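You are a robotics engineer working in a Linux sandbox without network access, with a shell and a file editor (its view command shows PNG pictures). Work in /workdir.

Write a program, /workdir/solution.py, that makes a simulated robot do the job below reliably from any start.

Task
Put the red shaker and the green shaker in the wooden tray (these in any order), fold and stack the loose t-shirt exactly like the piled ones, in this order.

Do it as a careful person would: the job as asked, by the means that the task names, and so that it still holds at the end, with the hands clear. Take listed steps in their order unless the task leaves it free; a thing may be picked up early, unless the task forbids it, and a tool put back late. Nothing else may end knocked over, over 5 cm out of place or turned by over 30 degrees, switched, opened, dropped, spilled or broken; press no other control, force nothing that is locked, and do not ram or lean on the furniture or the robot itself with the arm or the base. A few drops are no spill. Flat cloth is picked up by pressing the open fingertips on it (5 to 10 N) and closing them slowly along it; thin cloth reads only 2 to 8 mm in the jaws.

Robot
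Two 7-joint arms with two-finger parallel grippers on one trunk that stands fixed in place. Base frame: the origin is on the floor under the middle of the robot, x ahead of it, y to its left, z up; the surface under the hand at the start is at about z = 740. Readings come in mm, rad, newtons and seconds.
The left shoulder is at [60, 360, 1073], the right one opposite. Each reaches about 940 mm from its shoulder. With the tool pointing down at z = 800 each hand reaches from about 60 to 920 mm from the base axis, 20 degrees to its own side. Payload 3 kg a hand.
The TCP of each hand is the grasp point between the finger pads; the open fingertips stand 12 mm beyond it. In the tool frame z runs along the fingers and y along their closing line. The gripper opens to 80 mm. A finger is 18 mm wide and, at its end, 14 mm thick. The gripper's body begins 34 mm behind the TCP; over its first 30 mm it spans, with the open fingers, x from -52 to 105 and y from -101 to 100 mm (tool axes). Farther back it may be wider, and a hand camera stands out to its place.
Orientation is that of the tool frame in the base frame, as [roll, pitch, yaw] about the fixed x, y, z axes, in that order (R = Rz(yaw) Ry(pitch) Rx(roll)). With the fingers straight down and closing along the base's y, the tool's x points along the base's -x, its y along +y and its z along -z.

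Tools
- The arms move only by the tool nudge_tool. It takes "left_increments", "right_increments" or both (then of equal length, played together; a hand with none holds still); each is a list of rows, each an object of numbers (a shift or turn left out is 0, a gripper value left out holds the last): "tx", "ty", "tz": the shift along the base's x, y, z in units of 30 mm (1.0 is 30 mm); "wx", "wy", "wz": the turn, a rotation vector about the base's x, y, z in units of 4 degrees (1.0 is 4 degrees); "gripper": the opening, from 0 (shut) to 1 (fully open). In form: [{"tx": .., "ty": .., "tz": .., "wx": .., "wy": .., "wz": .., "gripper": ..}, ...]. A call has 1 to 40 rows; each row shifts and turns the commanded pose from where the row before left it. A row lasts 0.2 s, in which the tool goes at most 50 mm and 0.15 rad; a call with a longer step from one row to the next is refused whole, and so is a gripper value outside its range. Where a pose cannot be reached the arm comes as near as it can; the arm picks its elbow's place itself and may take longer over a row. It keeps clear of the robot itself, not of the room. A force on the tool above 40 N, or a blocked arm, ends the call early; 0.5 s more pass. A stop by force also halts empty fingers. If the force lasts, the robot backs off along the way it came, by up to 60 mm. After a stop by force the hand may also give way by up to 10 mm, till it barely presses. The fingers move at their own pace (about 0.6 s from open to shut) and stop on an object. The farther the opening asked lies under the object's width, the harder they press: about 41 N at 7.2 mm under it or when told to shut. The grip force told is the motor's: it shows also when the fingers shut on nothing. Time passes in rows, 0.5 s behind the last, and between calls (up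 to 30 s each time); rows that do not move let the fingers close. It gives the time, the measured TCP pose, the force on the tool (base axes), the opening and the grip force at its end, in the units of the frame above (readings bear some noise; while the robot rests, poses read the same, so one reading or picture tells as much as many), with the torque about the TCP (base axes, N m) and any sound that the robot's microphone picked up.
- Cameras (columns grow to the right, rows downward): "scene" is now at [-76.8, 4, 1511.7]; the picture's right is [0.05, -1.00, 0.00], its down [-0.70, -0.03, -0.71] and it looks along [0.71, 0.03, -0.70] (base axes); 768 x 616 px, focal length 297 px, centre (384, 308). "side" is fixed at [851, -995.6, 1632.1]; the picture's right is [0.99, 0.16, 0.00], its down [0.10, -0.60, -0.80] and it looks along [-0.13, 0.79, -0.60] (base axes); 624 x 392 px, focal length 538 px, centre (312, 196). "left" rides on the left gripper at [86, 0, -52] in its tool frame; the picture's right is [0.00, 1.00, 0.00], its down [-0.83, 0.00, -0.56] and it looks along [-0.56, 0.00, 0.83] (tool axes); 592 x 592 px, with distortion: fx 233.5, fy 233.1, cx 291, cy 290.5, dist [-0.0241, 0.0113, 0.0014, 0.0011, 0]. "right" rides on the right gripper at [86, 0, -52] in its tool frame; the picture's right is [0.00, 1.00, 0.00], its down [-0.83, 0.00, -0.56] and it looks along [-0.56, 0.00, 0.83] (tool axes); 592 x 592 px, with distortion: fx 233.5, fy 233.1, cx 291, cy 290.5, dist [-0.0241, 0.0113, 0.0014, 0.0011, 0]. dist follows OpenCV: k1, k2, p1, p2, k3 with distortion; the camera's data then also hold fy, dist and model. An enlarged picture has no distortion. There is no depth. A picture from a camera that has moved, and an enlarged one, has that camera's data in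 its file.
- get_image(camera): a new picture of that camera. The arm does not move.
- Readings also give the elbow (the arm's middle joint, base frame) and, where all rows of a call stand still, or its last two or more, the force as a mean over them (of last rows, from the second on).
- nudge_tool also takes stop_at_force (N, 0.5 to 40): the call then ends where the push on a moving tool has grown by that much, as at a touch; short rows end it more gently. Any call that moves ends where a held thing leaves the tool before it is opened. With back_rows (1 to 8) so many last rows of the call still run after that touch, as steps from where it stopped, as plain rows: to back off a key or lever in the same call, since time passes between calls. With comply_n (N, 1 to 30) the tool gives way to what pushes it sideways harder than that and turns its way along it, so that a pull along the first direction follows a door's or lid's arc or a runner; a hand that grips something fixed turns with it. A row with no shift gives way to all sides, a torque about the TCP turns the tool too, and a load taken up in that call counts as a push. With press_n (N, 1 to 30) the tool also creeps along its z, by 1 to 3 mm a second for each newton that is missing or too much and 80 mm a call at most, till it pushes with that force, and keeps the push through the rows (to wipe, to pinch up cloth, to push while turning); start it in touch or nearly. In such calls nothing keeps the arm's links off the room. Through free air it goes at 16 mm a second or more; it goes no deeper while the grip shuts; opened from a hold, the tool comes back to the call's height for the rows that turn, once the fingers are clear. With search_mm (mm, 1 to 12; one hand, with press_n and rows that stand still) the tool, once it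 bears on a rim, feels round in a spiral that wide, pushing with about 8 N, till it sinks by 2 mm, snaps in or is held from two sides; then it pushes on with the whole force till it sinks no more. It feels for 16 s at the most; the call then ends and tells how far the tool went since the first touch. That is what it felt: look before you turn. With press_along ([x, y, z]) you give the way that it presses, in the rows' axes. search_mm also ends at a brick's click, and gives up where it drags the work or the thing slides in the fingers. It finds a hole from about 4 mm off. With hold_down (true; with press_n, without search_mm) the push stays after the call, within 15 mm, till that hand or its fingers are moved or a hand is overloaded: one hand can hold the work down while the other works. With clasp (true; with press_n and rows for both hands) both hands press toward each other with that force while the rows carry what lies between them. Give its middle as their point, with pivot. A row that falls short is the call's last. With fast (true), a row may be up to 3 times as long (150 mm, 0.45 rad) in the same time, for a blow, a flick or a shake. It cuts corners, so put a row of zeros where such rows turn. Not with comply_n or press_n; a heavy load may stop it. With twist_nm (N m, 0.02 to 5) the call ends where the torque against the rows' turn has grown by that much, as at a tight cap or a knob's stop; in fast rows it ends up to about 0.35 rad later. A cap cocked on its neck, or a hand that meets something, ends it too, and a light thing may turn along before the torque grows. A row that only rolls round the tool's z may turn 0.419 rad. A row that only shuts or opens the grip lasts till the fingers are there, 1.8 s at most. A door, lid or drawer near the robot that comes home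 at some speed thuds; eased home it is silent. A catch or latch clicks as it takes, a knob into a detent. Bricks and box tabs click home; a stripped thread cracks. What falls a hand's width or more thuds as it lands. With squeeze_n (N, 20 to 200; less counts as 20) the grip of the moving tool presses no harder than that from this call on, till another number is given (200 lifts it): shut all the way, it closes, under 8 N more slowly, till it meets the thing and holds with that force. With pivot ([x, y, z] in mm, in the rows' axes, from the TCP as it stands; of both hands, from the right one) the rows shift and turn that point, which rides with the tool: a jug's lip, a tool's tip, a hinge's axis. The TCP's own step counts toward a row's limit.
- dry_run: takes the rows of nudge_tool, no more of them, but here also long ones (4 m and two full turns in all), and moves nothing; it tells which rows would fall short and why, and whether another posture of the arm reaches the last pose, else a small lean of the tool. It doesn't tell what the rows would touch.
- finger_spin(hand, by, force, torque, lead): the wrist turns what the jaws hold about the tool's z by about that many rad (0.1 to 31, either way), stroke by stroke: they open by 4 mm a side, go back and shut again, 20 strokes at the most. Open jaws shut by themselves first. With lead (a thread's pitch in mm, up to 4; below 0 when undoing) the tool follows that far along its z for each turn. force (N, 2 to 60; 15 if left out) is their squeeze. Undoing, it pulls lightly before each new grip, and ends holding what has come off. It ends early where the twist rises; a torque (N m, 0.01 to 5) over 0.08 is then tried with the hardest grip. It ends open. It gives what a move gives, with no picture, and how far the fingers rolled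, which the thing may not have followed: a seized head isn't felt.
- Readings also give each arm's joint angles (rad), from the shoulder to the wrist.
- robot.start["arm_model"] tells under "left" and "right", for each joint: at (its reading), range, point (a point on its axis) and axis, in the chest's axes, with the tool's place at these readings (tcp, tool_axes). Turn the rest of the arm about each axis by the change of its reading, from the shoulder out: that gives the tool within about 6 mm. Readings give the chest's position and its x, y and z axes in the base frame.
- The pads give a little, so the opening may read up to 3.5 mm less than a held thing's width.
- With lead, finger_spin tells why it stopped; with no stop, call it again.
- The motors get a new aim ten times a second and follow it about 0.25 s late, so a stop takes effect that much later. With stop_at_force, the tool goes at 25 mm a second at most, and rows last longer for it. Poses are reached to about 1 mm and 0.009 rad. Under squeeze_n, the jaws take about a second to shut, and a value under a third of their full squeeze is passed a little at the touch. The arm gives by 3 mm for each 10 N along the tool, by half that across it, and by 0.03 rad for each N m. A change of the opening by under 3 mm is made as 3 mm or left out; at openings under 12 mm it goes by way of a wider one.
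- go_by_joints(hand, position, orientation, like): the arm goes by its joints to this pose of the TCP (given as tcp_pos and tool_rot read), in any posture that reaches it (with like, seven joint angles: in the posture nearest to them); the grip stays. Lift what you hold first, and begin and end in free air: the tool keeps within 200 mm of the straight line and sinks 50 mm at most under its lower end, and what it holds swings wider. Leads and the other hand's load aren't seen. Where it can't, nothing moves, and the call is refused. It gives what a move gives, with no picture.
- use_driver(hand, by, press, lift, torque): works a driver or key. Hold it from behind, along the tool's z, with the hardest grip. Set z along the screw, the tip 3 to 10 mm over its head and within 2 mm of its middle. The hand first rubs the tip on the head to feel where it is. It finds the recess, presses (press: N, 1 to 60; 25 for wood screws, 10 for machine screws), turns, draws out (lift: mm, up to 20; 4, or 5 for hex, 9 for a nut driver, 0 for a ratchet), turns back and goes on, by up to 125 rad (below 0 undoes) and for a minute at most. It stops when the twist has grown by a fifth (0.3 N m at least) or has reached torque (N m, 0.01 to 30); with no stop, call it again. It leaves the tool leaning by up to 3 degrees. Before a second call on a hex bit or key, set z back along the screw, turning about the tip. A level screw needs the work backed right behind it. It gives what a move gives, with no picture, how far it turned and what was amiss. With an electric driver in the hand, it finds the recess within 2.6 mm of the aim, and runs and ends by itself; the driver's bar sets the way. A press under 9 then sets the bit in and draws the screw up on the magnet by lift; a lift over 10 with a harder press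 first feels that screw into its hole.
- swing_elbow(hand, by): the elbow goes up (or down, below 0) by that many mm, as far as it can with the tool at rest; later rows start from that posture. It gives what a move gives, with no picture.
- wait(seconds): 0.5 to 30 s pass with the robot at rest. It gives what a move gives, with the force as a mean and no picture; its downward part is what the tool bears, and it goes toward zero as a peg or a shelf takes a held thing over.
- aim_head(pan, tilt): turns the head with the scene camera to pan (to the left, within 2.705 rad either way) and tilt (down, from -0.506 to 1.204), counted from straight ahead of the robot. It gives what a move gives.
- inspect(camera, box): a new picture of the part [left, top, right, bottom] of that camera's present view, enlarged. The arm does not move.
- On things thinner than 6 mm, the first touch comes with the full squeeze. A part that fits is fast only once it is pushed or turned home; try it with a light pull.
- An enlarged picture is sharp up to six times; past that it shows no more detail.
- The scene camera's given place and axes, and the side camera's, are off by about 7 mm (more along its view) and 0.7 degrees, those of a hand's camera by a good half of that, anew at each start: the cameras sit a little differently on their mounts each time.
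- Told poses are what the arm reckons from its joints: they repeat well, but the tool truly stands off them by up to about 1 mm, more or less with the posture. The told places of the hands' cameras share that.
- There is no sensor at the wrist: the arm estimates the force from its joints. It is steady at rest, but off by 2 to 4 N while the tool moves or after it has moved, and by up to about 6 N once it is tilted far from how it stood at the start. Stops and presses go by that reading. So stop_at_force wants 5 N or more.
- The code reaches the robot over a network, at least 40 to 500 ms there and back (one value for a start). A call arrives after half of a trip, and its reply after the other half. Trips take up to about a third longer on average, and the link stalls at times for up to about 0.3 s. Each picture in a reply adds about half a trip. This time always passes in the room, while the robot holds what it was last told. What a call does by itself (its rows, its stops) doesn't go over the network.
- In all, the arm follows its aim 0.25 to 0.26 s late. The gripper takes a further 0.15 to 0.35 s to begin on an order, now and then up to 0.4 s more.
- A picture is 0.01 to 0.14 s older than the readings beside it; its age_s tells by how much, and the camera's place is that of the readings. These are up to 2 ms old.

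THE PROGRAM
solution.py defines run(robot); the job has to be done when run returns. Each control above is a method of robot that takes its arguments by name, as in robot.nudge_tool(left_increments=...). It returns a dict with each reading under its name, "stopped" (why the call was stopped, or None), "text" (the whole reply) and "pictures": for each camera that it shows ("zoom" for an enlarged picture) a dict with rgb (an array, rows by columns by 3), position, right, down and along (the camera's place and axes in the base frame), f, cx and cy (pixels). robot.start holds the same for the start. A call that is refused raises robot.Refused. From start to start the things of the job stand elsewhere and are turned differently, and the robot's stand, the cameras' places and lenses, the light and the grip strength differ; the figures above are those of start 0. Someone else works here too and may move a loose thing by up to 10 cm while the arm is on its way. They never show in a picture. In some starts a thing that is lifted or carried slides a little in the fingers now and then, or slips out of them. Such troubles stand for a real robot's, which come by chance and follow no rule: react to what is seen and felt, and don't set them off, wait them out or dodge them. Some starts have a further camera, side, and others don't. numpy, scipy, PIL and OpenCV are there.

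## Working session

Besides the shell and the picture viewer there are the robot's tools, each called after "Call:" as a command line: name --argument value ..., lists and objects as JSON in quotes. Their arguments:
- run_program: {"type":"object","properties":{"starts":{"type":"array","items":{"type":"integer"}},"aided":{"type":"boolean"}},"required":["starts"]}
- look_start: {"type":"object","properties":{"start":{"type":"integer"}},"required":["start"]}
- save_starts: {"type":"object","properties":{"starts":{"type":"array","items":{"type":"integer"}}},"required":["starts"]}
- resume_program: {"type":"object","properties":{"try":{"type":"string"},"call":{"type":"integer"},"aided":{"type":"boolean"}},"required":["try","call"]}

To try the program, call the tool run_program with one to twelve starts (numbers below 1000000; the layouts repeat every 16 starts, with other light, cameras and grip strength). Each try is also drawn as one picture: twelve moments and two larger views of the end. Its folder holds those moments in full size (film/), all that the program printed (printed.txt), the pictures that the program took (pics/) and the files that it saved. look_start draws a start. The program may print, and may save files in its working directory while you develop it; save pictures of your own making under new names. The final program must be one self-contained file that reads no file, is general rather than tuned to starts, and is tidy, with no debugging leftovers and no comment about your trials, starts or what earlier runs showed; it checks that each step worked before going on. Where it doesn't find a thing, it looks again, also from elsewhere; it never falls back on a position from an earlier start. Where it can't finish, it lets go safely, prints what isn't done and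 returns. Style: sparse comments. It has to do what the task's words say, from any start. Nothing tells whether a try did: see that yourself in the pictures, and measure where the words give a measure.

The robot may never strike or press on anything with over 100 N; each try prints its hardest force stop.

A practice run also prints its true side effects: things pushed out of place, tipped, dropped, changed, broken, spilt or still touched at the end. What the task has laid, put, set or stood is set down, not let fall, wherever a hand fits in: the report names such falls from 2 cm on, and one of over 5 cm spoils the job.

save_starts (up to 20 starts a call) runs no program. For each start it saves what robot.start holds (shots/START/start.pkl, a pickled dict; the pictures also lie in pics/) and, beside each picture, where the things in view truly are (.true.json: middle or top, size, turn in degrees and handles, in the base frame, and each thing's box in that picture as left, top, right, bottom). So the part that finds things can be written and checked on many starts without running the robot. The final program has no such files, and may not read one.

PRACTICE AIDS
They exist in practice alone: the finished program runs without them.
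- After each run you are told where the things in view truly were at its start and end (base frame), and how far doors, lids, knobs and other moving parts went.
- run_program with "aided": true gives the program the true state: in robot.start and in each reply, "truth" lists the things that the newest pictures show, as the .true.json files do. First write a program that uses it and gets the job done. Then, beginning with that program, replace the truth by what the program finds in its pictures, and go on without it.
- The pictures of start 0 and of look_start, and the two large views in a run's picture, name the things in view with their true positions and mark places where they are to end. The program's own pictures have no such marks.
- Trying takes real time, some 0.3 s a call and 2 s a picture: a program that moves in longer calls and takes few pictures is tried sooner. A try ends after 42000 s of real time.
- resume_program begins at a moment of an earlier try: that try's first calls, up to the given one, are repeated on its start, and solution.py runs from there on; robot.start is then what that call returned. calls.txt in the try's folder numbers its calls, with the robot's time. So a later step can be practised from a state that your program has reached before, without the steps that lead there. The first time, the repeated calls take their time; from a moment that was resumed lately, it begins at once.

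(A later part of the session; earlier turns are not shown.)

```bash
cd /workdir && ls && ls src dev && wc -l src/*.py && cat dev/e11.py
```

```text
__pycache__
dev
pics
runs
shots
solution.py
src
start0
tmp
dev:
build.sh
cs.py
e1.py
e10.py
e11.py
e2.py
e3.py
e4.py
e5.py
e6.py
e7.py
e8.py
e9.py
hangt.py
lg.sh
lib0.py
mkresume.py
mock.py
mockr.py
mont.py
o1.py
ortho.py
pk.py
r1.py
r2.py
seq.py
stages.py
state.py
stk.py
t1.py
t_cal.py
t_cal2.py
t_col.py
t_dec.py
t_edge.py
t_fit.py
t_hang.py
t_map.py
t_pile.py
t_sh.py
trails.py
truth.py
x.py
xlib.py

src:
a2_calib.py
a_core.py
b_shakers.py
c_bench.py
d_shape.py
e_cloth.py
f_shirt.py
g_job.py
z_dev.py
  116 src/a2_calib.py
  351 src/a_core.py
  109 src/b_shakers.py
  273 src/c_bench.py
  217 src/d_shape.py
  259 src/e_cloth.py
  372 src/f_shirt.py
   29 src/g_job.py
   60 src/z_dev.py
 1786 total
STARTS = {0: [730, 176, 599, -230], 1: [653, 183, 606, -208], 2: [656, 278, 600, -149], 3: [594, -24, 546, -404], 4: [580, -176, 506, -555], 5: [692, 272, 599, -139], 6: [722, 197, 599, -158], 7: [756, 155, 605, -184], 8: [709, 271, 593, -138], 9: [699, 143, 595, -228], 10: [724, 51, 592, -344], 11: [762, 241, 599, -105], 12: [713, 175, 604, -262], 13: [596, -41, 499, -447], 14: [656, 220, 606, -137], 15: [540, 32, 451, -403]}
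VARIANTS = {
    4: dict(hem=-8, trials=['diag', 'arc', 'fast']),
    11: dict(hem=-8, peel=-110, trials=['arc', 'diag', 'tilt', 'comb']),
    2: dict(hem=-16, trials=['diag', 'fast', 'arc', 'wide']),
    9: dict(hem=-8, peel=0, trials=['fast', 'steep', 'arc', 'sag']),
    15: dict(hem=-2, peel=-110, trials=['diag', 'tilt', 'arc', 'wide']),
    5: dict(hem=-14, peel=0, shoulder=12, trials=['arc', 'sag', 'diag', 'comb'])}
def variants(robot):
    t = CLOCK[0].state.get('truth') or []
    t = robot.start.get('truth') or []
    x = [v for s in t if s['name'] == 'yellow t-shirt' for v in s['centre'][:2]]
    V.update(rounds=6, leeway=30)
    if x: V.update(VARIANTS.get(min(VARIANTS, key=lambda k: math.dist(STARTS[k][:2], x)), {}))
    log('variant', V)
def finale(step):
    b = step.bench; c = step.cloth.pile.centre
    b.overview()
    if step.pushed: top_view(step, c); zoom(b, 'scene', c); zoom(b, 'side', c)
    log('end', [{k: v for k, v in t.items() if k in ('name', 'centre', 'corners', 'top_z', 'size', 'yaw')} for t in b.arms.state.get('truth') or [] if 'shirt' in t['name']])
```

```bash
cd /workdir && cp -r src tmp/src_019 && dev/build.sh dev/e11.py && python -c "import solution" && cat src/f_shirt.py src/g_job.py src/z_dev.py
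```

```text
# ---------------------------------------------------------------- the shirt

HANG = 520.0
HOLD_SPAN = 383.0
SMALL_BITE = 26.0


class ShirtStep:
    """Spreads the shirt, lays it face up on both its sides with the collar to the right, and folds it onto the pile.
    Along the shirt, the left hand holds the hem and the right hand the shoulder."""

    def __init__(self, bench, tray):
        self.bench, self.arms, self.cloth = bench, bench.arms, Cloth(bench, tray)
        self.pile = self.cloth.pile
        self.length = 2 * self.pile.half[0] + COLLAR_RISE + V.get('longer', 15)
        # The shoulders unroll a little on the way to the pile, so they are folded in further.
        self.widths = {'left': 2 * self.pile.half[1] + V.get('hem', -8), 'right': 2 * self.pile.half[1] - V.get('shoulder', 18)}
        self.expected, self.pushed, self.leeway, self.liked = None, 0.0, V.get('leeway', 0.0), np.array([-0.4, 0.0])
        log('pile', self.pile.centre, self.pile.angle, self.pile.half, self.pile.height, 'room', self.right(), self.cloth.left, 'mark', self.pile.mark)  # DEV

    def right(self):
        return self.pile.outline()[:, 1].max()

    def run(self):
        tried = []
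        for _ in range(V.get('rounds', 30)):
            shape = self.find()
            sides, opened = self.study(shape)
            if opened and tried.count('side') < V.get('holds', 3) and (poses := self.side_hold(sides[0])):
                tried.append('side')
                if self.lay_from_side(poses) and self.stack():
                    return self.push_back()
            elif tried.count('hem') < 2 and 'side' not in tried and (poses := self.hem_hold(sides)):
                tried.append('hem')
                self.lay_from_hem(poses)
            elif not tried and (poses := self.sleeve_hold(sides)):
                tried.append('sleeves')
                self.lay_out(poses, dict.fromkeys(HANDS, 38), 460)
            else:
                tried = []
                self.spread(*self.first_hold(shape, sides))
            self.put_down()
        raise Trouble('the t-shirt could not be folded neatly')

    def study(self, shape):
        """What shows of both sides, and whether the shirt lies open with the collar to the right."""
        fit = self.expected and shape.area > 85000 and fit_pattern(shape, self.expected)
        opened, self.expected = bool(fit) and fit.score > 400, None
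        if not opened:
            fit = fit_pattern(shape)
            opened = fit.score > 1150 and abs(wrap(fit.angle + NORTH)) < 0.4
        show(fit, 'opened' if opened else 'any')  # DEV
        return [Side(fit, k, opened) for k in (1, -1) if fit.score > 400], opened

    def find(self):
        cloth = self.cloth
        for _ in range(3):
            shape = cloth.look() or cloth.look(above=self.free_middle())
            if shape:
                return shape
            self.take_off_pile()
            self.put_down()
        raise Trouble('the loose t-shirt was not found')

    def free_middle(self):
        return np.array([max(self.bench.front + 180, 520), (self.right() + self.cloth.left) / 2 - 40])

    def put_down(self):
        """Lowers what a hand may still hold onto the free table and opens."""
        cloth, arms = self.cloth, self.arms
        holding = [h for h in HANDS if cloth.holds([h])]
        high = max((arms.aim[h][2] - self.bench.table for h in holding), default=0)
        if high > 55:
            rest = {h: self.bench.parked(h) for h in HANDS if h not in holding}
            arms.play({h: shifted(p, z=max(0.0, self.bench.table + 280 - p[2])) for h, p in arms.aim.items()})
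            for height in (max(high, 280), 45):
                arms.play({**rest, **{h: cloth.carrying(h, [*(self.free_middle() + [0, 150 * SIDE[h] * (not rest)]), height],
                                                        -SIDE[h] * NORTH) for h in holding}})
        low = [h for h in HANDS if arms.shut[h] or arms.aim[h][2] < self.bench.table + 60]
        if low:
            cloth.let_go(opening=60, hands=low)

    def first_hold(self, shape, sides):
        """Where the left hand takes the shirt. Best is a corner of the hem, as the opposite sleeve then
        hangs lowest; next a shoulder; else an end that stands out."""
        places = [(s.hem.place((20, s.k * 133)), s.hem.angle + math.pi) for s in sides if s.hem]
        places += [(s.shoulder.site((335, s.k * 150)), s.shoulder.angle) for s in sides if s.shoulder]
        known = len(places)
        if not places:
            shape = self.cloth.footprint(shape) or shape
        self.liked = leftward(self.liked)
        tips = sorted(shape.tips(), key=lambda t: -self.liked @ t[0] - np.linalg.norm(t[0] - shape.centre))
        log('tips', [t[0].round() for t in tips], 'known', [p[0].round() for p in places])  # DEV
        places += [(xy - 22 * way, angle_of(way)) for xy, way in tips] + [(shape.centre, math.pi)]
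        for k, (xy, way) in enumerate(places):
            bearing = self.arms.bearing('left', xy)
            p = self.cloth.touching('left', xy, bearing - math.pi * (math.cos(way - bearing) > 0), turns=(0.0, 0.2, 0.4))
            if p is not None:
                return p, 34 if k < known else 50
        raise Trouble('the t-shirt is out of reach')

    def spread(self, first, bite):
        """Hangs the shirt from one hand and trails it across the table. Then lifts it by both ends and lays it out."""
        cloth, arms = self.cloth, self.arms
        if not cloth.pinch({'left': first}, {'left': bite}):
            return
        x, y = max(self.bench.front + 150, 500), max(self.right() + 85, -300)
        end = np.array([x, min(y + HANG, cloth.left - 115)])
        if not cloth.carry({'left': shifted(arms.aim['left'], z=50), 'speed': 130},
                           {'left': cloth.carrying('left', [x, y, HANG], -NORTH)}, {'rows': 2},
                           {'left': cloth.carrying('left', [*end, 24], -NORTH), 'speed': 200}, hands=['left']):
            return
        cloth.let_go(opening=40, hands=['left'])
        trail = cloth.look(12)
        tips = sorted(trail.tips() if trail else [], key=lambda t: -math.dist(t[0], end))
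        log('ends', end, [t[0].round() for t in tips])  # DEV
        options = (cloth.pair_poses({'left': end, 'right': xy - 14 * way}) for xy, way in tips[:2] if math.dist(xy, end) > 260)
        if poses := next(filter(None, options), None):
            self.lay_out(poses, {'left': min(bite + 2, 46), 'right': 40}, 490)

    def lay_out(self, poses, bites, longest, height=370, depth=325):
        """Lifts the shirt with both hands, pulls it taut and lays it down away from the robot."""
        cloth, arms, bench = self.cloth, self.arms, self.bench
        if not cloth.pinch(poses, bites, 6):
            return
        cloth.join()
        end = np.array([max(bench.front + depth, 385 + depth), max(self.right() + 70, -345)])
        while cloth.tray.room(end) > -60:
            end += (0, 10) if end[1] + 630 < cloth.left else (-10, 0)
        end[1] += 235
        begin, middle, span = np.array([max(end[0] - 345, 370), end[1]]), cloth.middle(), cloth.span() - 3
        if not cloth.carry(cloth.level(middle, cloth.line, span, 60, speed=150),
                           cloth.level((middle + begin) / 2, (cloth.line + NORTH) / 2, max(span, 220), 0.7 * height),
                           cloth.level(begin, NORTH, max(span, 220), height)):
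            return
        arms.play(cloth.level(begin, NORTH, longest, height), stop_at_force=5)
        log('taut', span, '->', cloth.span(), hs(arms, *HANDS))  # DEV
        span = 0.96 * cloth.span()
        if cloth.holds() and cloth.carry(cloth.level(begin, NORTH, span, height - 60), {'rows': 1},
                                         cloth.level(end, NORTH, span, 18, speed=200)):
            cloth.let_go((10.0, 0.0), 40)

    def either_way(self, sites):
        """Poses at two places, whichever hand reaches which."""
        if len(sites) < 2 or any(xy is None for xy in sites) or math.dist(*sites) < 200:
            return None
        return self.cloth.pair_poses(dict(zip(HANDS, sites))) or self.cloth.pair_poses(dict(zip(HANDS, sites[::-1])))

    def sleeve_hold(self, sides):
        """Poses at the ends of both sleeves. From there the hem hangs straight."""
        return self.either_way([s.sleeve() for s in sides])

    def hem_hold(self, sides):
        """Poses at both corners of the hem. From there the collar and the shoulders hang straight."""
        return self.either_way([s.hem.site((V.get('hem_in', 15), s.k * 133)) for s in sides if s.hem])

    def hem_way(self, line, span, height):
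        """The steps of a lay from the hem towards the left. Where it has to lean far, the right hand ends higher."""
        cloth, across = self.cloth, span / 2 * heading(line)
        x = max(self.bench.front + 12, 400) + span / 2
        for low, gap, slope, top in itertools.product((10, 25, 40, 60), (55, 30), (1.09, 1.04), (height, 425)):
            end = np.array([x, min(max(self.right() + gap, -140) + slope * (NECK[0] - 25), cloth.left - 142)])
            run = slope * (top - 10) * heading(line + NORTH)
            steps = [cloth.level(end - run, line, span, top), cloth.level(end - run / 2, line, span, top / 2 + 5, speed=200),
                     cloth.both({'left': [*(end + across), 10], 'right': [*(end - across), low]}, line, speed=200)]
            if all(map(cloth.reaches, steps)):
                log('hem way', low, gap, slope, top, end - run, end, steps[2]['right'])  # DEV
                return steps
        raise Trouble('there is no room to lay the t-shirt out')

    def lay_from_hem(self, poses, line=0.1, height=460):
        """Lifts the shirt by its hem, turns it and lays it down with the collar to the right."""
        cloth = self.cloth
        if not cloth.pinch(poses, dict.fromkeys(HANDS, 30), 5, least=1.75):
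            return
        cloth.join()
        middle, span = cloth.middle(), cloth.span() + V.get('hem_tension', 6)
        high, *down = self.hem_way(line, span, height)
        begin = (high['left'] + high['right'])[:2] / 2
        above = np.array([begin[0] - 60, middle[1]])
        turn = [cloth.level(v[:2], v[2], span, height) for v in np.linspace([*above, cloth.line], [*begin, line], 4)[:-1]]
        if cloth.carry(cloth.level(middle, cloth.line, span, 50, speed=140), turn[0], {'rows': 4}, *turn[1:], high, {'rows': 3}, *down):
            log('hem down', hs(self.arms, *HANDS))  # DEV
            self.expected = cloth.middle() + 15 * heading(line + NORTH), line - NORTH
            cloth.let_go(16 * heading(line + NORTH))

    def side_hold(self, side):
        """Poses on the far side's fold line, at the shoulder and at the hem."""
        inner, outer = self.widths['right'] / 2, self.widths['left'] / 2 - V.get('bias', 11)
        return side.shoulder and side.hem and self.cloth.pair_poses(
            {'right': side.shoulder.site((shoulder_line(inner) - 18, inner)), 'left': side.hem.site((15, outer))})

    def lay_from_side(self, poses):
        """Lifts the shirt on a fold line, so that this side hangs behind. If it hangs well, with the print in front,
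        folds it on the other side too and gives True; else lays it out, turned over, for the next hold."""
        cloth, arms, bench = self.cloth, self.arms, self.bench
        bites = cloth.pinch(poses, {'right': SMALL_BITE, 'left': V.get('hem_bite', 44)}, 4, least=1.75)
        if not bites:
            return False
        cloth.join()
        middle, span = cloth.middle(), cloth.span() + 2
        y = max(self.right() + max(55, self.push_needed() + 25), -290) + 232
        edge = max(bench.front + 45, 470)
        height = self.widths['right'] / 2 + SLEEVE[1] + 17
        above = np.array([edge + height - self.widths['right'] + V.get('drag', 37), y])
        if not cloth.carry(cloth.level(middle, cloth.line, span, 50, speed=140),
                           cloth.level((middle + above) / 2, (cloth.line + NORTH) / 2, span, 0.75 * height),
                           cloth.level(above, NORTH, span, height), {'rows': 1}):
            return False
        taut = max(span - 2, HOLD_SPAN) + V.get('tension', 12)
        arms.play(cloth.level(above, NORTH, taut, height, speed=15), {'rows': 2}, stop_at_force=7)
        log('stretched', span - 2, '->', cloth.span(), bites, hs(arms, *HANDS))  # DEV
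        span = cloth.span() - 1
        if not cloth.holds():
            return False
        if self.hangs_well(height):
            return self.fold_sides(edge, y, span, bites)
        end = np.array([max(bench.front + 33, 400), y])
        begins = (cloth.level(end + [ahead, 0], NORTH, span, height)
                  for ahead in np.arange(min(height + 30, bench.back - 40 - end[0]), 0, -10))
        begin = next(filter(cloth.reaches, begins), {})
        if cloth.carry(begin, {'rows': 2}, cloth.level(end, NORTH, span, 9, speed=200)):
            cloth.let_go((-22.0, 0.0))
            self.expected = end + [85, span / 2 + 5], -NORTH
        return False

    def hangs_well(self, height):
        shape = self.cloth.look_hanging()
        if not shape:
            return False
        hem, shoulder = (self.widths[h] / 2 for h in HANDS)
        origin = (self.bench.table + height + 15 - hem, self.cloth.tip('left')[1] + 15)
        fit = Fit(shape, origin, -NORTH, joined(folded_half(hem, shoulder), HALF_PATTERN))
        show(fit, 'hanging')  # DEV
        log('hanging print', len(shape.printed), fit.local(shape.printed.mean(0)) if len(shape.printed) else '', 'holds', fit.local([[self.bench.table + height, self.cloth.tip(h)[1]] for h in HANDS]).round().tolist(), 'beyond %.0f' % fit.beyond.max(), 'low edge', np.array([fit.edge(1, -1, a, a + 50) for a in (10, 90, 170)]))  # DEV
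        return (len(shape.printed) > 0 and fit.score > V.get('gate', 950)
                and abs(fit.local(shape.printed.mean(0))[1]) < V.get('off', 17))

    def fold_sides(self, edge, y, span, bites):
        """Lays the hanging side down towards the robot, then the rest back over it, so that it folds at x = edge."""
        ways = {}
        for hand in HANDS:
            w = self.widths[hand] - (bites[hand] - SMALL_BITE) / 2
            way = ((-0.594 * w - 8, 0.655 * w), (-33, w - 35), (5, w - 35), (0.55 * w, 0.45 * w + 5), (w - 5, 12))
            ways[hand] = [(edge + x, y + SIDE[hand] * span / 2, z) for x, z in way]
        if not self.cloth.carry(*[self.cloth.both(dict(zip(ways, points)), NORTH, speed=150) for points in zip(*ways.values())]):
            return False
        self.cloth.let_go((22.0, 0.0))
        return True

    def find_strip(self):
        """The shirt with both sides folded in, if it is straight and has the print in its middle."""
        shape = self.cloth.look(16)
        if not shape or not len(shape.printed):
            return None
        half = folded_half(self.widths['left'] / 2 + 3, self.widths['right'] / 2)
        fit = max((Fit(shape, shape.centre - 205 * heading(angle), angle, joined(half, half))
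                   for angle in -NORTH + np.linspace(-0.3, 0.3, 7)), key=lambda f: f.score)
        show(fit, 'strip')  # DEV
        log('widths', [(a, np.round(fit.edge(1, -1, a, a + 50)), np.round(fit.edge(1, 1, a, a + 50))) for a in range(10, 350, 55)], 'ends', fit.edge(0, -1, -60, 60), fit.edge(0, 1, -60, 60), 'print', fit.local(shape.printed.mean(0)), 'beyond %.0f' % fit.beyond.max())  # DEV
        centred = abs(fit.local(shape.printed.mean(0))[1] - self.pile.mark[1]) < V.get('centred', 25)
        return fit if centred and fit.score > V.get('strip', 950) and fit.beyond.max() < V.get('beyond', 28) else None

    def over_pile(self, drag, span=135.0, bite=54.0, shift=0.0, higher=0.0):
        """The steps at the beginning and at the end of the lay onto the pile."""
        pile, way, hang = self.pile, heading(self.pile.angle), self.length - bite / 2
        end = pile.centre + shift * leftward(way) - (pile.half[0] + V.get('back', 11.5) - bite / 2) * way
        return (self.cloth.level(end + (hang + drag) * way, pile.angle + NORTH, span, pile.height + hang + 5 + higher, speed=150),
                self.cloth.level(end, pile.angle + NORTH, span, pile.height + V.get('rest', 25), tilt=0.35 * way, speed=130))

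    def push_needed(self):
        """How far the pile has to go to the left for both hands to reach over it."""
        for shift in range(0, 250, 10):
            if all(map(self.cloth.reaches, self.over_pile(30, shift=shift))):
                return shift + 10 if shift else 0
        raise Trouble('the pile is out of reach')

    def push_pile(self, shift, lean):
        """Pushes the lowest shirt sideways with the open fingers, and the pile with it."""
        cloth, arms, pile = self.cloth, self.arms, self.pile
        way = np.sign(shift) * leftward(heading(pile.angle))
        touch = pile.centre - (pile.half[1] + 14) * way
        before, after = (cloth.at('right', [*(touch + go * way), 9], angle_of(-way), lean * way) for go in (-16, abs(shift)))
        self.bench.park()
        arms.travel('right', shifted(before, z=150))
        stop = arms.play({'right': shifted(before, z=75), 'grip': {'right': FULL_OPENING}}) or arms.play({'right': before}, stop_at_force=8)
        if not stop:
            stop = arms.play({'right': after}, stop_at_force=15)
        log('pushed', shift, stop, arms.aim['right'] - after, hs(arms, 'right'))  # DEV
        was, back = pile.centre, shifted(arms.aim['right'], -16 * way)
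        pile.centre = was + max(0.0, (cloth.tip('right') - touch) @ way) * way
        arms.play({'right': back, 'speed': 60}, {'right': shifted(back, -30 * way, 150)})
        pile.follow(cloth.patch_at(cloth.from_above(pile.centre), pile.centre), 0.0, 9.0)
        self.pushed += (pile.centre - was) @ leftward(heading(pile.angle))

    def push_back(self):
        for _ in range(3):
            if self.pushed > 30:
                self.push_pile(-self.pushed, 0.72)
        log('pushed back', self.pushed)  # DEV

    def pinch_strip(self, fit):
        along = NECK[0] - self.length
        edges = {h: fit.edge(1, SIDE[h], along - 30, along + 30) - SIDE[h] * V.get('inset', 27) for h in HANDS}
        sites = {h: fit.place((along, edge)) for h, edge in edges.items()}
        poses = edges['left'] - edges['right'] > 105 and self.cloth.pair_poses(sites)
        return poses and self.cloth.pinch(poses, dict.fromkeys(HANDS, V.get('bite', 54)), 7, least=4.3, press=9, strokes=8)

    def stack(self):
        """Lifts the strip across its middle and lays it on the pile with the collar's half on top."""
        cloth, arms = self.cloth, self.arms
        fit = bites = None
        for _ in range(5):
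            fit = self.find_strip()
            if not fit:
                break
            if _ == 0: top_view(self, fit.shape.centre)  # DEV
            if shift := self.push_needed():
                self.push_pile(shift, 0.45)
            elif bites := self.pinch_strip(fit):
                break
            self.put_down()
        if not bites:
            return False
        cloth.join()
        middle, span, way = cloth.middle(), cloth.span() + 9, heading(fit.angle)
        bite = np.mean(list(bites.values()))
        drag = next((d for d in range(V.get('drag2', 50), 0, -5) if cloth.reaches(self.over_pile(d, span, bite)[0])), 0)
        begin, end = self.over_pile(drag, span, bite)
        peel = [cloth.level(middle + go * way, cloth.line, span, z, speed=speed)
                for go, z, speed in ((0, 40, 100), (0.385 * V.get('peel', 130), 140, 150), (V.get('peel', 130), 205, 150))]
        start = [*(middle + V.get('peel', 130) * way), cloth.line]
        goal = [*((begin['left'] + begin['right'])[:2] / 2), self.pile.angle + NORTH]
        turn = [cloth.level(v[:2], v[2], span, self.pile.height + self.length, speed=150) for v in np.linspace(start, goal, 5)[1:-1]]
        log('stacking drag', drag, 'span', span, bites)  # DEV
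        if not cloth.carry(*peel, *turn, begin, {'rows': 2}):
            return False
        trials(self, drag, span, bite)  # DEV
        if not cloth.carry(end):
            return False
        log('on pile', hs(arms, *HANDS))  # DEV
        cloth.let_go(-24 * heading(self.pile.angle), 34)
        stack = cloth.measure_pile(self.pile.centre, (110, -110))
        zoom(self.bench, 'scene', self.pile.centre); zoom(self.bench, 'side', self.pile.centre)  # DEV
        if stack and self.is_neat(stack):
            self.pile = cloth.pile = stack
            return True
        self.leeway += 4
        self.take_off_pile()
        return False

    def is_neat(self, stack):
        """Whether the shirt lies on the pile, flat, with the print in its place and nothing standing out.
        Each side is measured in the picture taken straight above it."""
        pile = self.pile
        mark = relative(placed(stack.mark, stack.centre, stack.angle), pile.centre, pile.angle)
        left, right = (relative(b.picture.on_level(b.pixels, pile.table + pile.height + 15), pile.centre, pile.angle)
                       for b in stack.blobs)
        sides = np.array([left[:, 1].max(), -right[:, 1].min()]) - pile.half[1]
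        ends = np.array([left[:, 0].max() - COLLAR_RISE, -left[:, 0].min()]) - pile.half[0]
        log('stack', relative(stack.centre, pile.centre, pile.angle), '%.2f' % (stack.angle - pile.angle), 'height', stack.height - pile.height, 'mark', mark - pile.mark, 'sides', sides, 'ends', ends)  # DEV
        return (10 < stack.height - pile.height < 40 + self.leeway and math.dist(mark, pile.mark) < 28 + self.leeway
                and np.abs([*sides, *ends]).max() < 24 + self.leeway and sides.sum() < 28 + self.leeway)

    def take_off_pile(self):
        cloth, pile = self.cloth, self.pile
        xy = pile.centre + 40 * heading(pile.angle)
        p = cloth.touching('right', xy, pile.angle + NORTH, height=pile.height + 8)
        if p is not None and cloth.pinch({'right': p}, {'right': 50}):
            cloth.carry({'right': cloth.carrying('right', [*xy, 470], p[3]), 'speed': 150}, hands=['right'])


# ---------------------------------------------------------------- the job

def run(robot):
    bench = Bench(robot)
    shakers, shirt = ShakerStep(bench), None
    outside, stacked = ['red', 'green'], False
    try:
        bench.survey()
        outside = shakers.run()
        log('left over', outside); variants(robot)  # DEV
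        if not outside:
            shirt = ShirtStep(bench, shakers.tray)
            shirt.run()
            stacked = True
            outside = shakers.run()
    except (Trouble, robot.Refused) as trouble:
        log(traceback.format_exc())  # DEV
        print('Stopped:', trouble)
        if shirt and not stacked:
            shirt.put_down()
        shakers.put_down()
    bench.park()
    for colour in outside:
        print(f'Not done: the {colour} shaker is not seen in the tray.')
    if not stacked:
        print('Not done: the t-shirt is not folded and stacked.')
    if shirt: finale(shirt)  # DEV
np.set_printoptions(precision=2, suppress=True, linewidth=200)  # DEV
LOG = []  # DEV
CLOCK = [None, time.time(), 0]  # DEV
def log(*a):  # DEV
    t = CLOCK[0].state['t'] if CLOCK[0] else 0  # DEV
    with open('log.txt', 'a') as f: print('[%.1f|%d]' % (t, time.time() - CLOCK[1]), *a, file=f)  # DEV
def keep(arms, data, camera):  # DEV
    CLOCK[2] += 1  # DEV
    name = 'p%02d' % CLOCK[2]  # DEV
    cv2.imwrite(name + '.jpg', data['rgb'][..., ::-1], [cv2.IMWRITE_JPEG_QUALITY, 90])  # DEV
    pickle.dump((data, {k: v for k, v in arms.state.items() if k not in ('pictures', 'text', 'arm_model')}, camera, arms.mounts.get(camera)), open(name + '.pkl', 'wb'))  # DEV
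    log(name, camera, truth_shirt(arms))  # DEV
def truth_shirt(arms):  # DEV
    for t in arms.state.get('truth') or []:  # DEV
        if t['name'] == 'yellow t-shirt': return {k: (np.array(v).astype(int).tolist() if k != 'lies_open' else v) for k, v in t.items() if k in ('own_corners', 'neck', 'lies_open', 'top_z')}  # DEV
V = {}  # DEV
def hs(arms, *hands):  # DEV
    return ' '.join('%s%s o%.1f f%.0f F%s' % (h[0], np.round(arms.state[h + '_tcp_pos']), arms.opening(h), arms.state[h + '_finger_force'], arms.force(h)) for h in hands)  # DEV
def snap(b, side=False):  # DEV
    a = b.arms  # DEV
    a.picture('scene', b.head_view.box_round([[*(b.middle + [dx, dy]), b.table + dz] for dx in (-230, 250) for dy in (-380, 400) for dz in (0, 330)]))  # DEV
    if side and 'side' in a.robot.start['pictures']: a.picture('side')  # DEV
def show(fit, name):  # DEV
    pickle.dump((name, fit.place(fit.points), fit.matched, fit.shape.points, fit.score), open('p%02d.fit' % CLOCK[2], 'wb'))  # DEV
    log('fit', name, 'score %.0f' % fit.score, 'origin', fit.origin, 'angle %.0f' % math.degrees(fit.angle), 'matched %.2f' % fit.matched.mean(), 'area %.0f' % (fit.shape.area / 1000))  # DEV
def top_view(step, xy):  # DEV
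    step.cloth.from_above(xy)  # DEV
def zoom(b, camera, xy, r=170, z=(0, 60)):  # DEV
    pts = [[*(np.array(xy) + r * d), b.table + h] for d in COMPASS for h in z]  # DEV
    if camera == 'scene': return b.arms.picture('scene', b.head_view.box_round(pts))  # DEV
    if 'side' not in b.arms.robot.start['pictures']: return  # DEV
    if not hasattr(b, 'side_view'): b.side_view = b.arms.picture('side')  # DEV
    b.arms.picture('side', b.side_view.box_round(pts))  # DEV
def state(step, tag):  # DEV
    b, cloth, pile = step.bench, step.cloth, step.pile  # DEV
    zoom(b, 'side' if 'side' in b.arms.robot.start['pictures'] else 'scene', pile.centre + [60, 0], 200, (0, 280))  # DEV
    for t in b.arms.state.get('truth') or []:  # DEV
        if t['name'] == 'yellow t-shirt':  # DEV
            m, z = (cloth.middle(), b.arms.aim['left'][2] - 12) if tag[:4] == 'hang' else (pile.centre, 782)  # DEV
            f = lambda w: np.append(relative(w, m, pile.angle), w[2] - z).round().astype(int).tolist()  # DEV
            log('STATE p%d' % CLOCK[2], tag, 'ABCDN', [f(w) for w in t['own_corners'] + [t['neck']]], 'corners', [f(w) for w in t['corners']], [round(b.arms.opening(h), 1) for h in HANDS])  # DEV
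def trials(step, drag, span, bite):  # DEV
    cloth, pile = step.cloth, step.pile; way = heading(pile.angle); hang = step.length - bite / 2  # DEV
    begin, end = step.over_pile(drag, span, bite); home = pile.centre - (pile.half[0] + 11.5 - bite / 2) * way  # DEV
    def at(s, z, side=0.0, speed=130, tilt=0.0, wide=0.0): return cloth.level(home + s * way + side * leftward(way), pile.angle + NORTH, span + wide, pile.height + z, speed=speed, tilt=tilt * way)  # DEV
    far = hang + drag  # DEV
    paths = {'diag': [end],  # DEV
             'arc': [at(far - 12, hang - 12), at(far - 70, hang - 22), at(0.55 * hang, 0.76 * hang, tilt=0.1), at(0.2 * hang, 0.45 * hang, tilt=0.25), end],  # DEV
             'fast': [{**end, 'speed': 240}],  # DEV
             'steep': [at(hang + 8, hang + 8), end],  # DEV
             'sag': [at(hang + 10, hang + 5), at(hang - 30, 0.55 * hang), at(0.45 * hang, 50, tilt=0.25), end],  # DEV
             'comb': [at(hang + 10, hang + 5), at(hang - 5, hang - 12), at(hang - 10, hang - 18, 20), at(hang - 15, hang - 24, -15), at(hang - 20, hang - 30), end],  # DEV
             'tilt': [at(far, hang + 5, tilt=0.45), {**at(0, 25, tilt=0.45)}],  # DEV
             'wide': [at(far, hang + 5, wide=7), at(0, 25, tilt=0.35, wide=7)]}  # DEV
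    state(step, 'hang')  # DEV
    for name in V.get('trials', ()):  # DEV
        if not cloth.carry(*paths[name]): return  # DEV
        state(step, name)  # DEV
        if not cloth.carry(at(hang - 10, hang + 15, speed=150), begin, {'rows': 2}): return  # DEV
        state(step, 'hang')  # DEV
```

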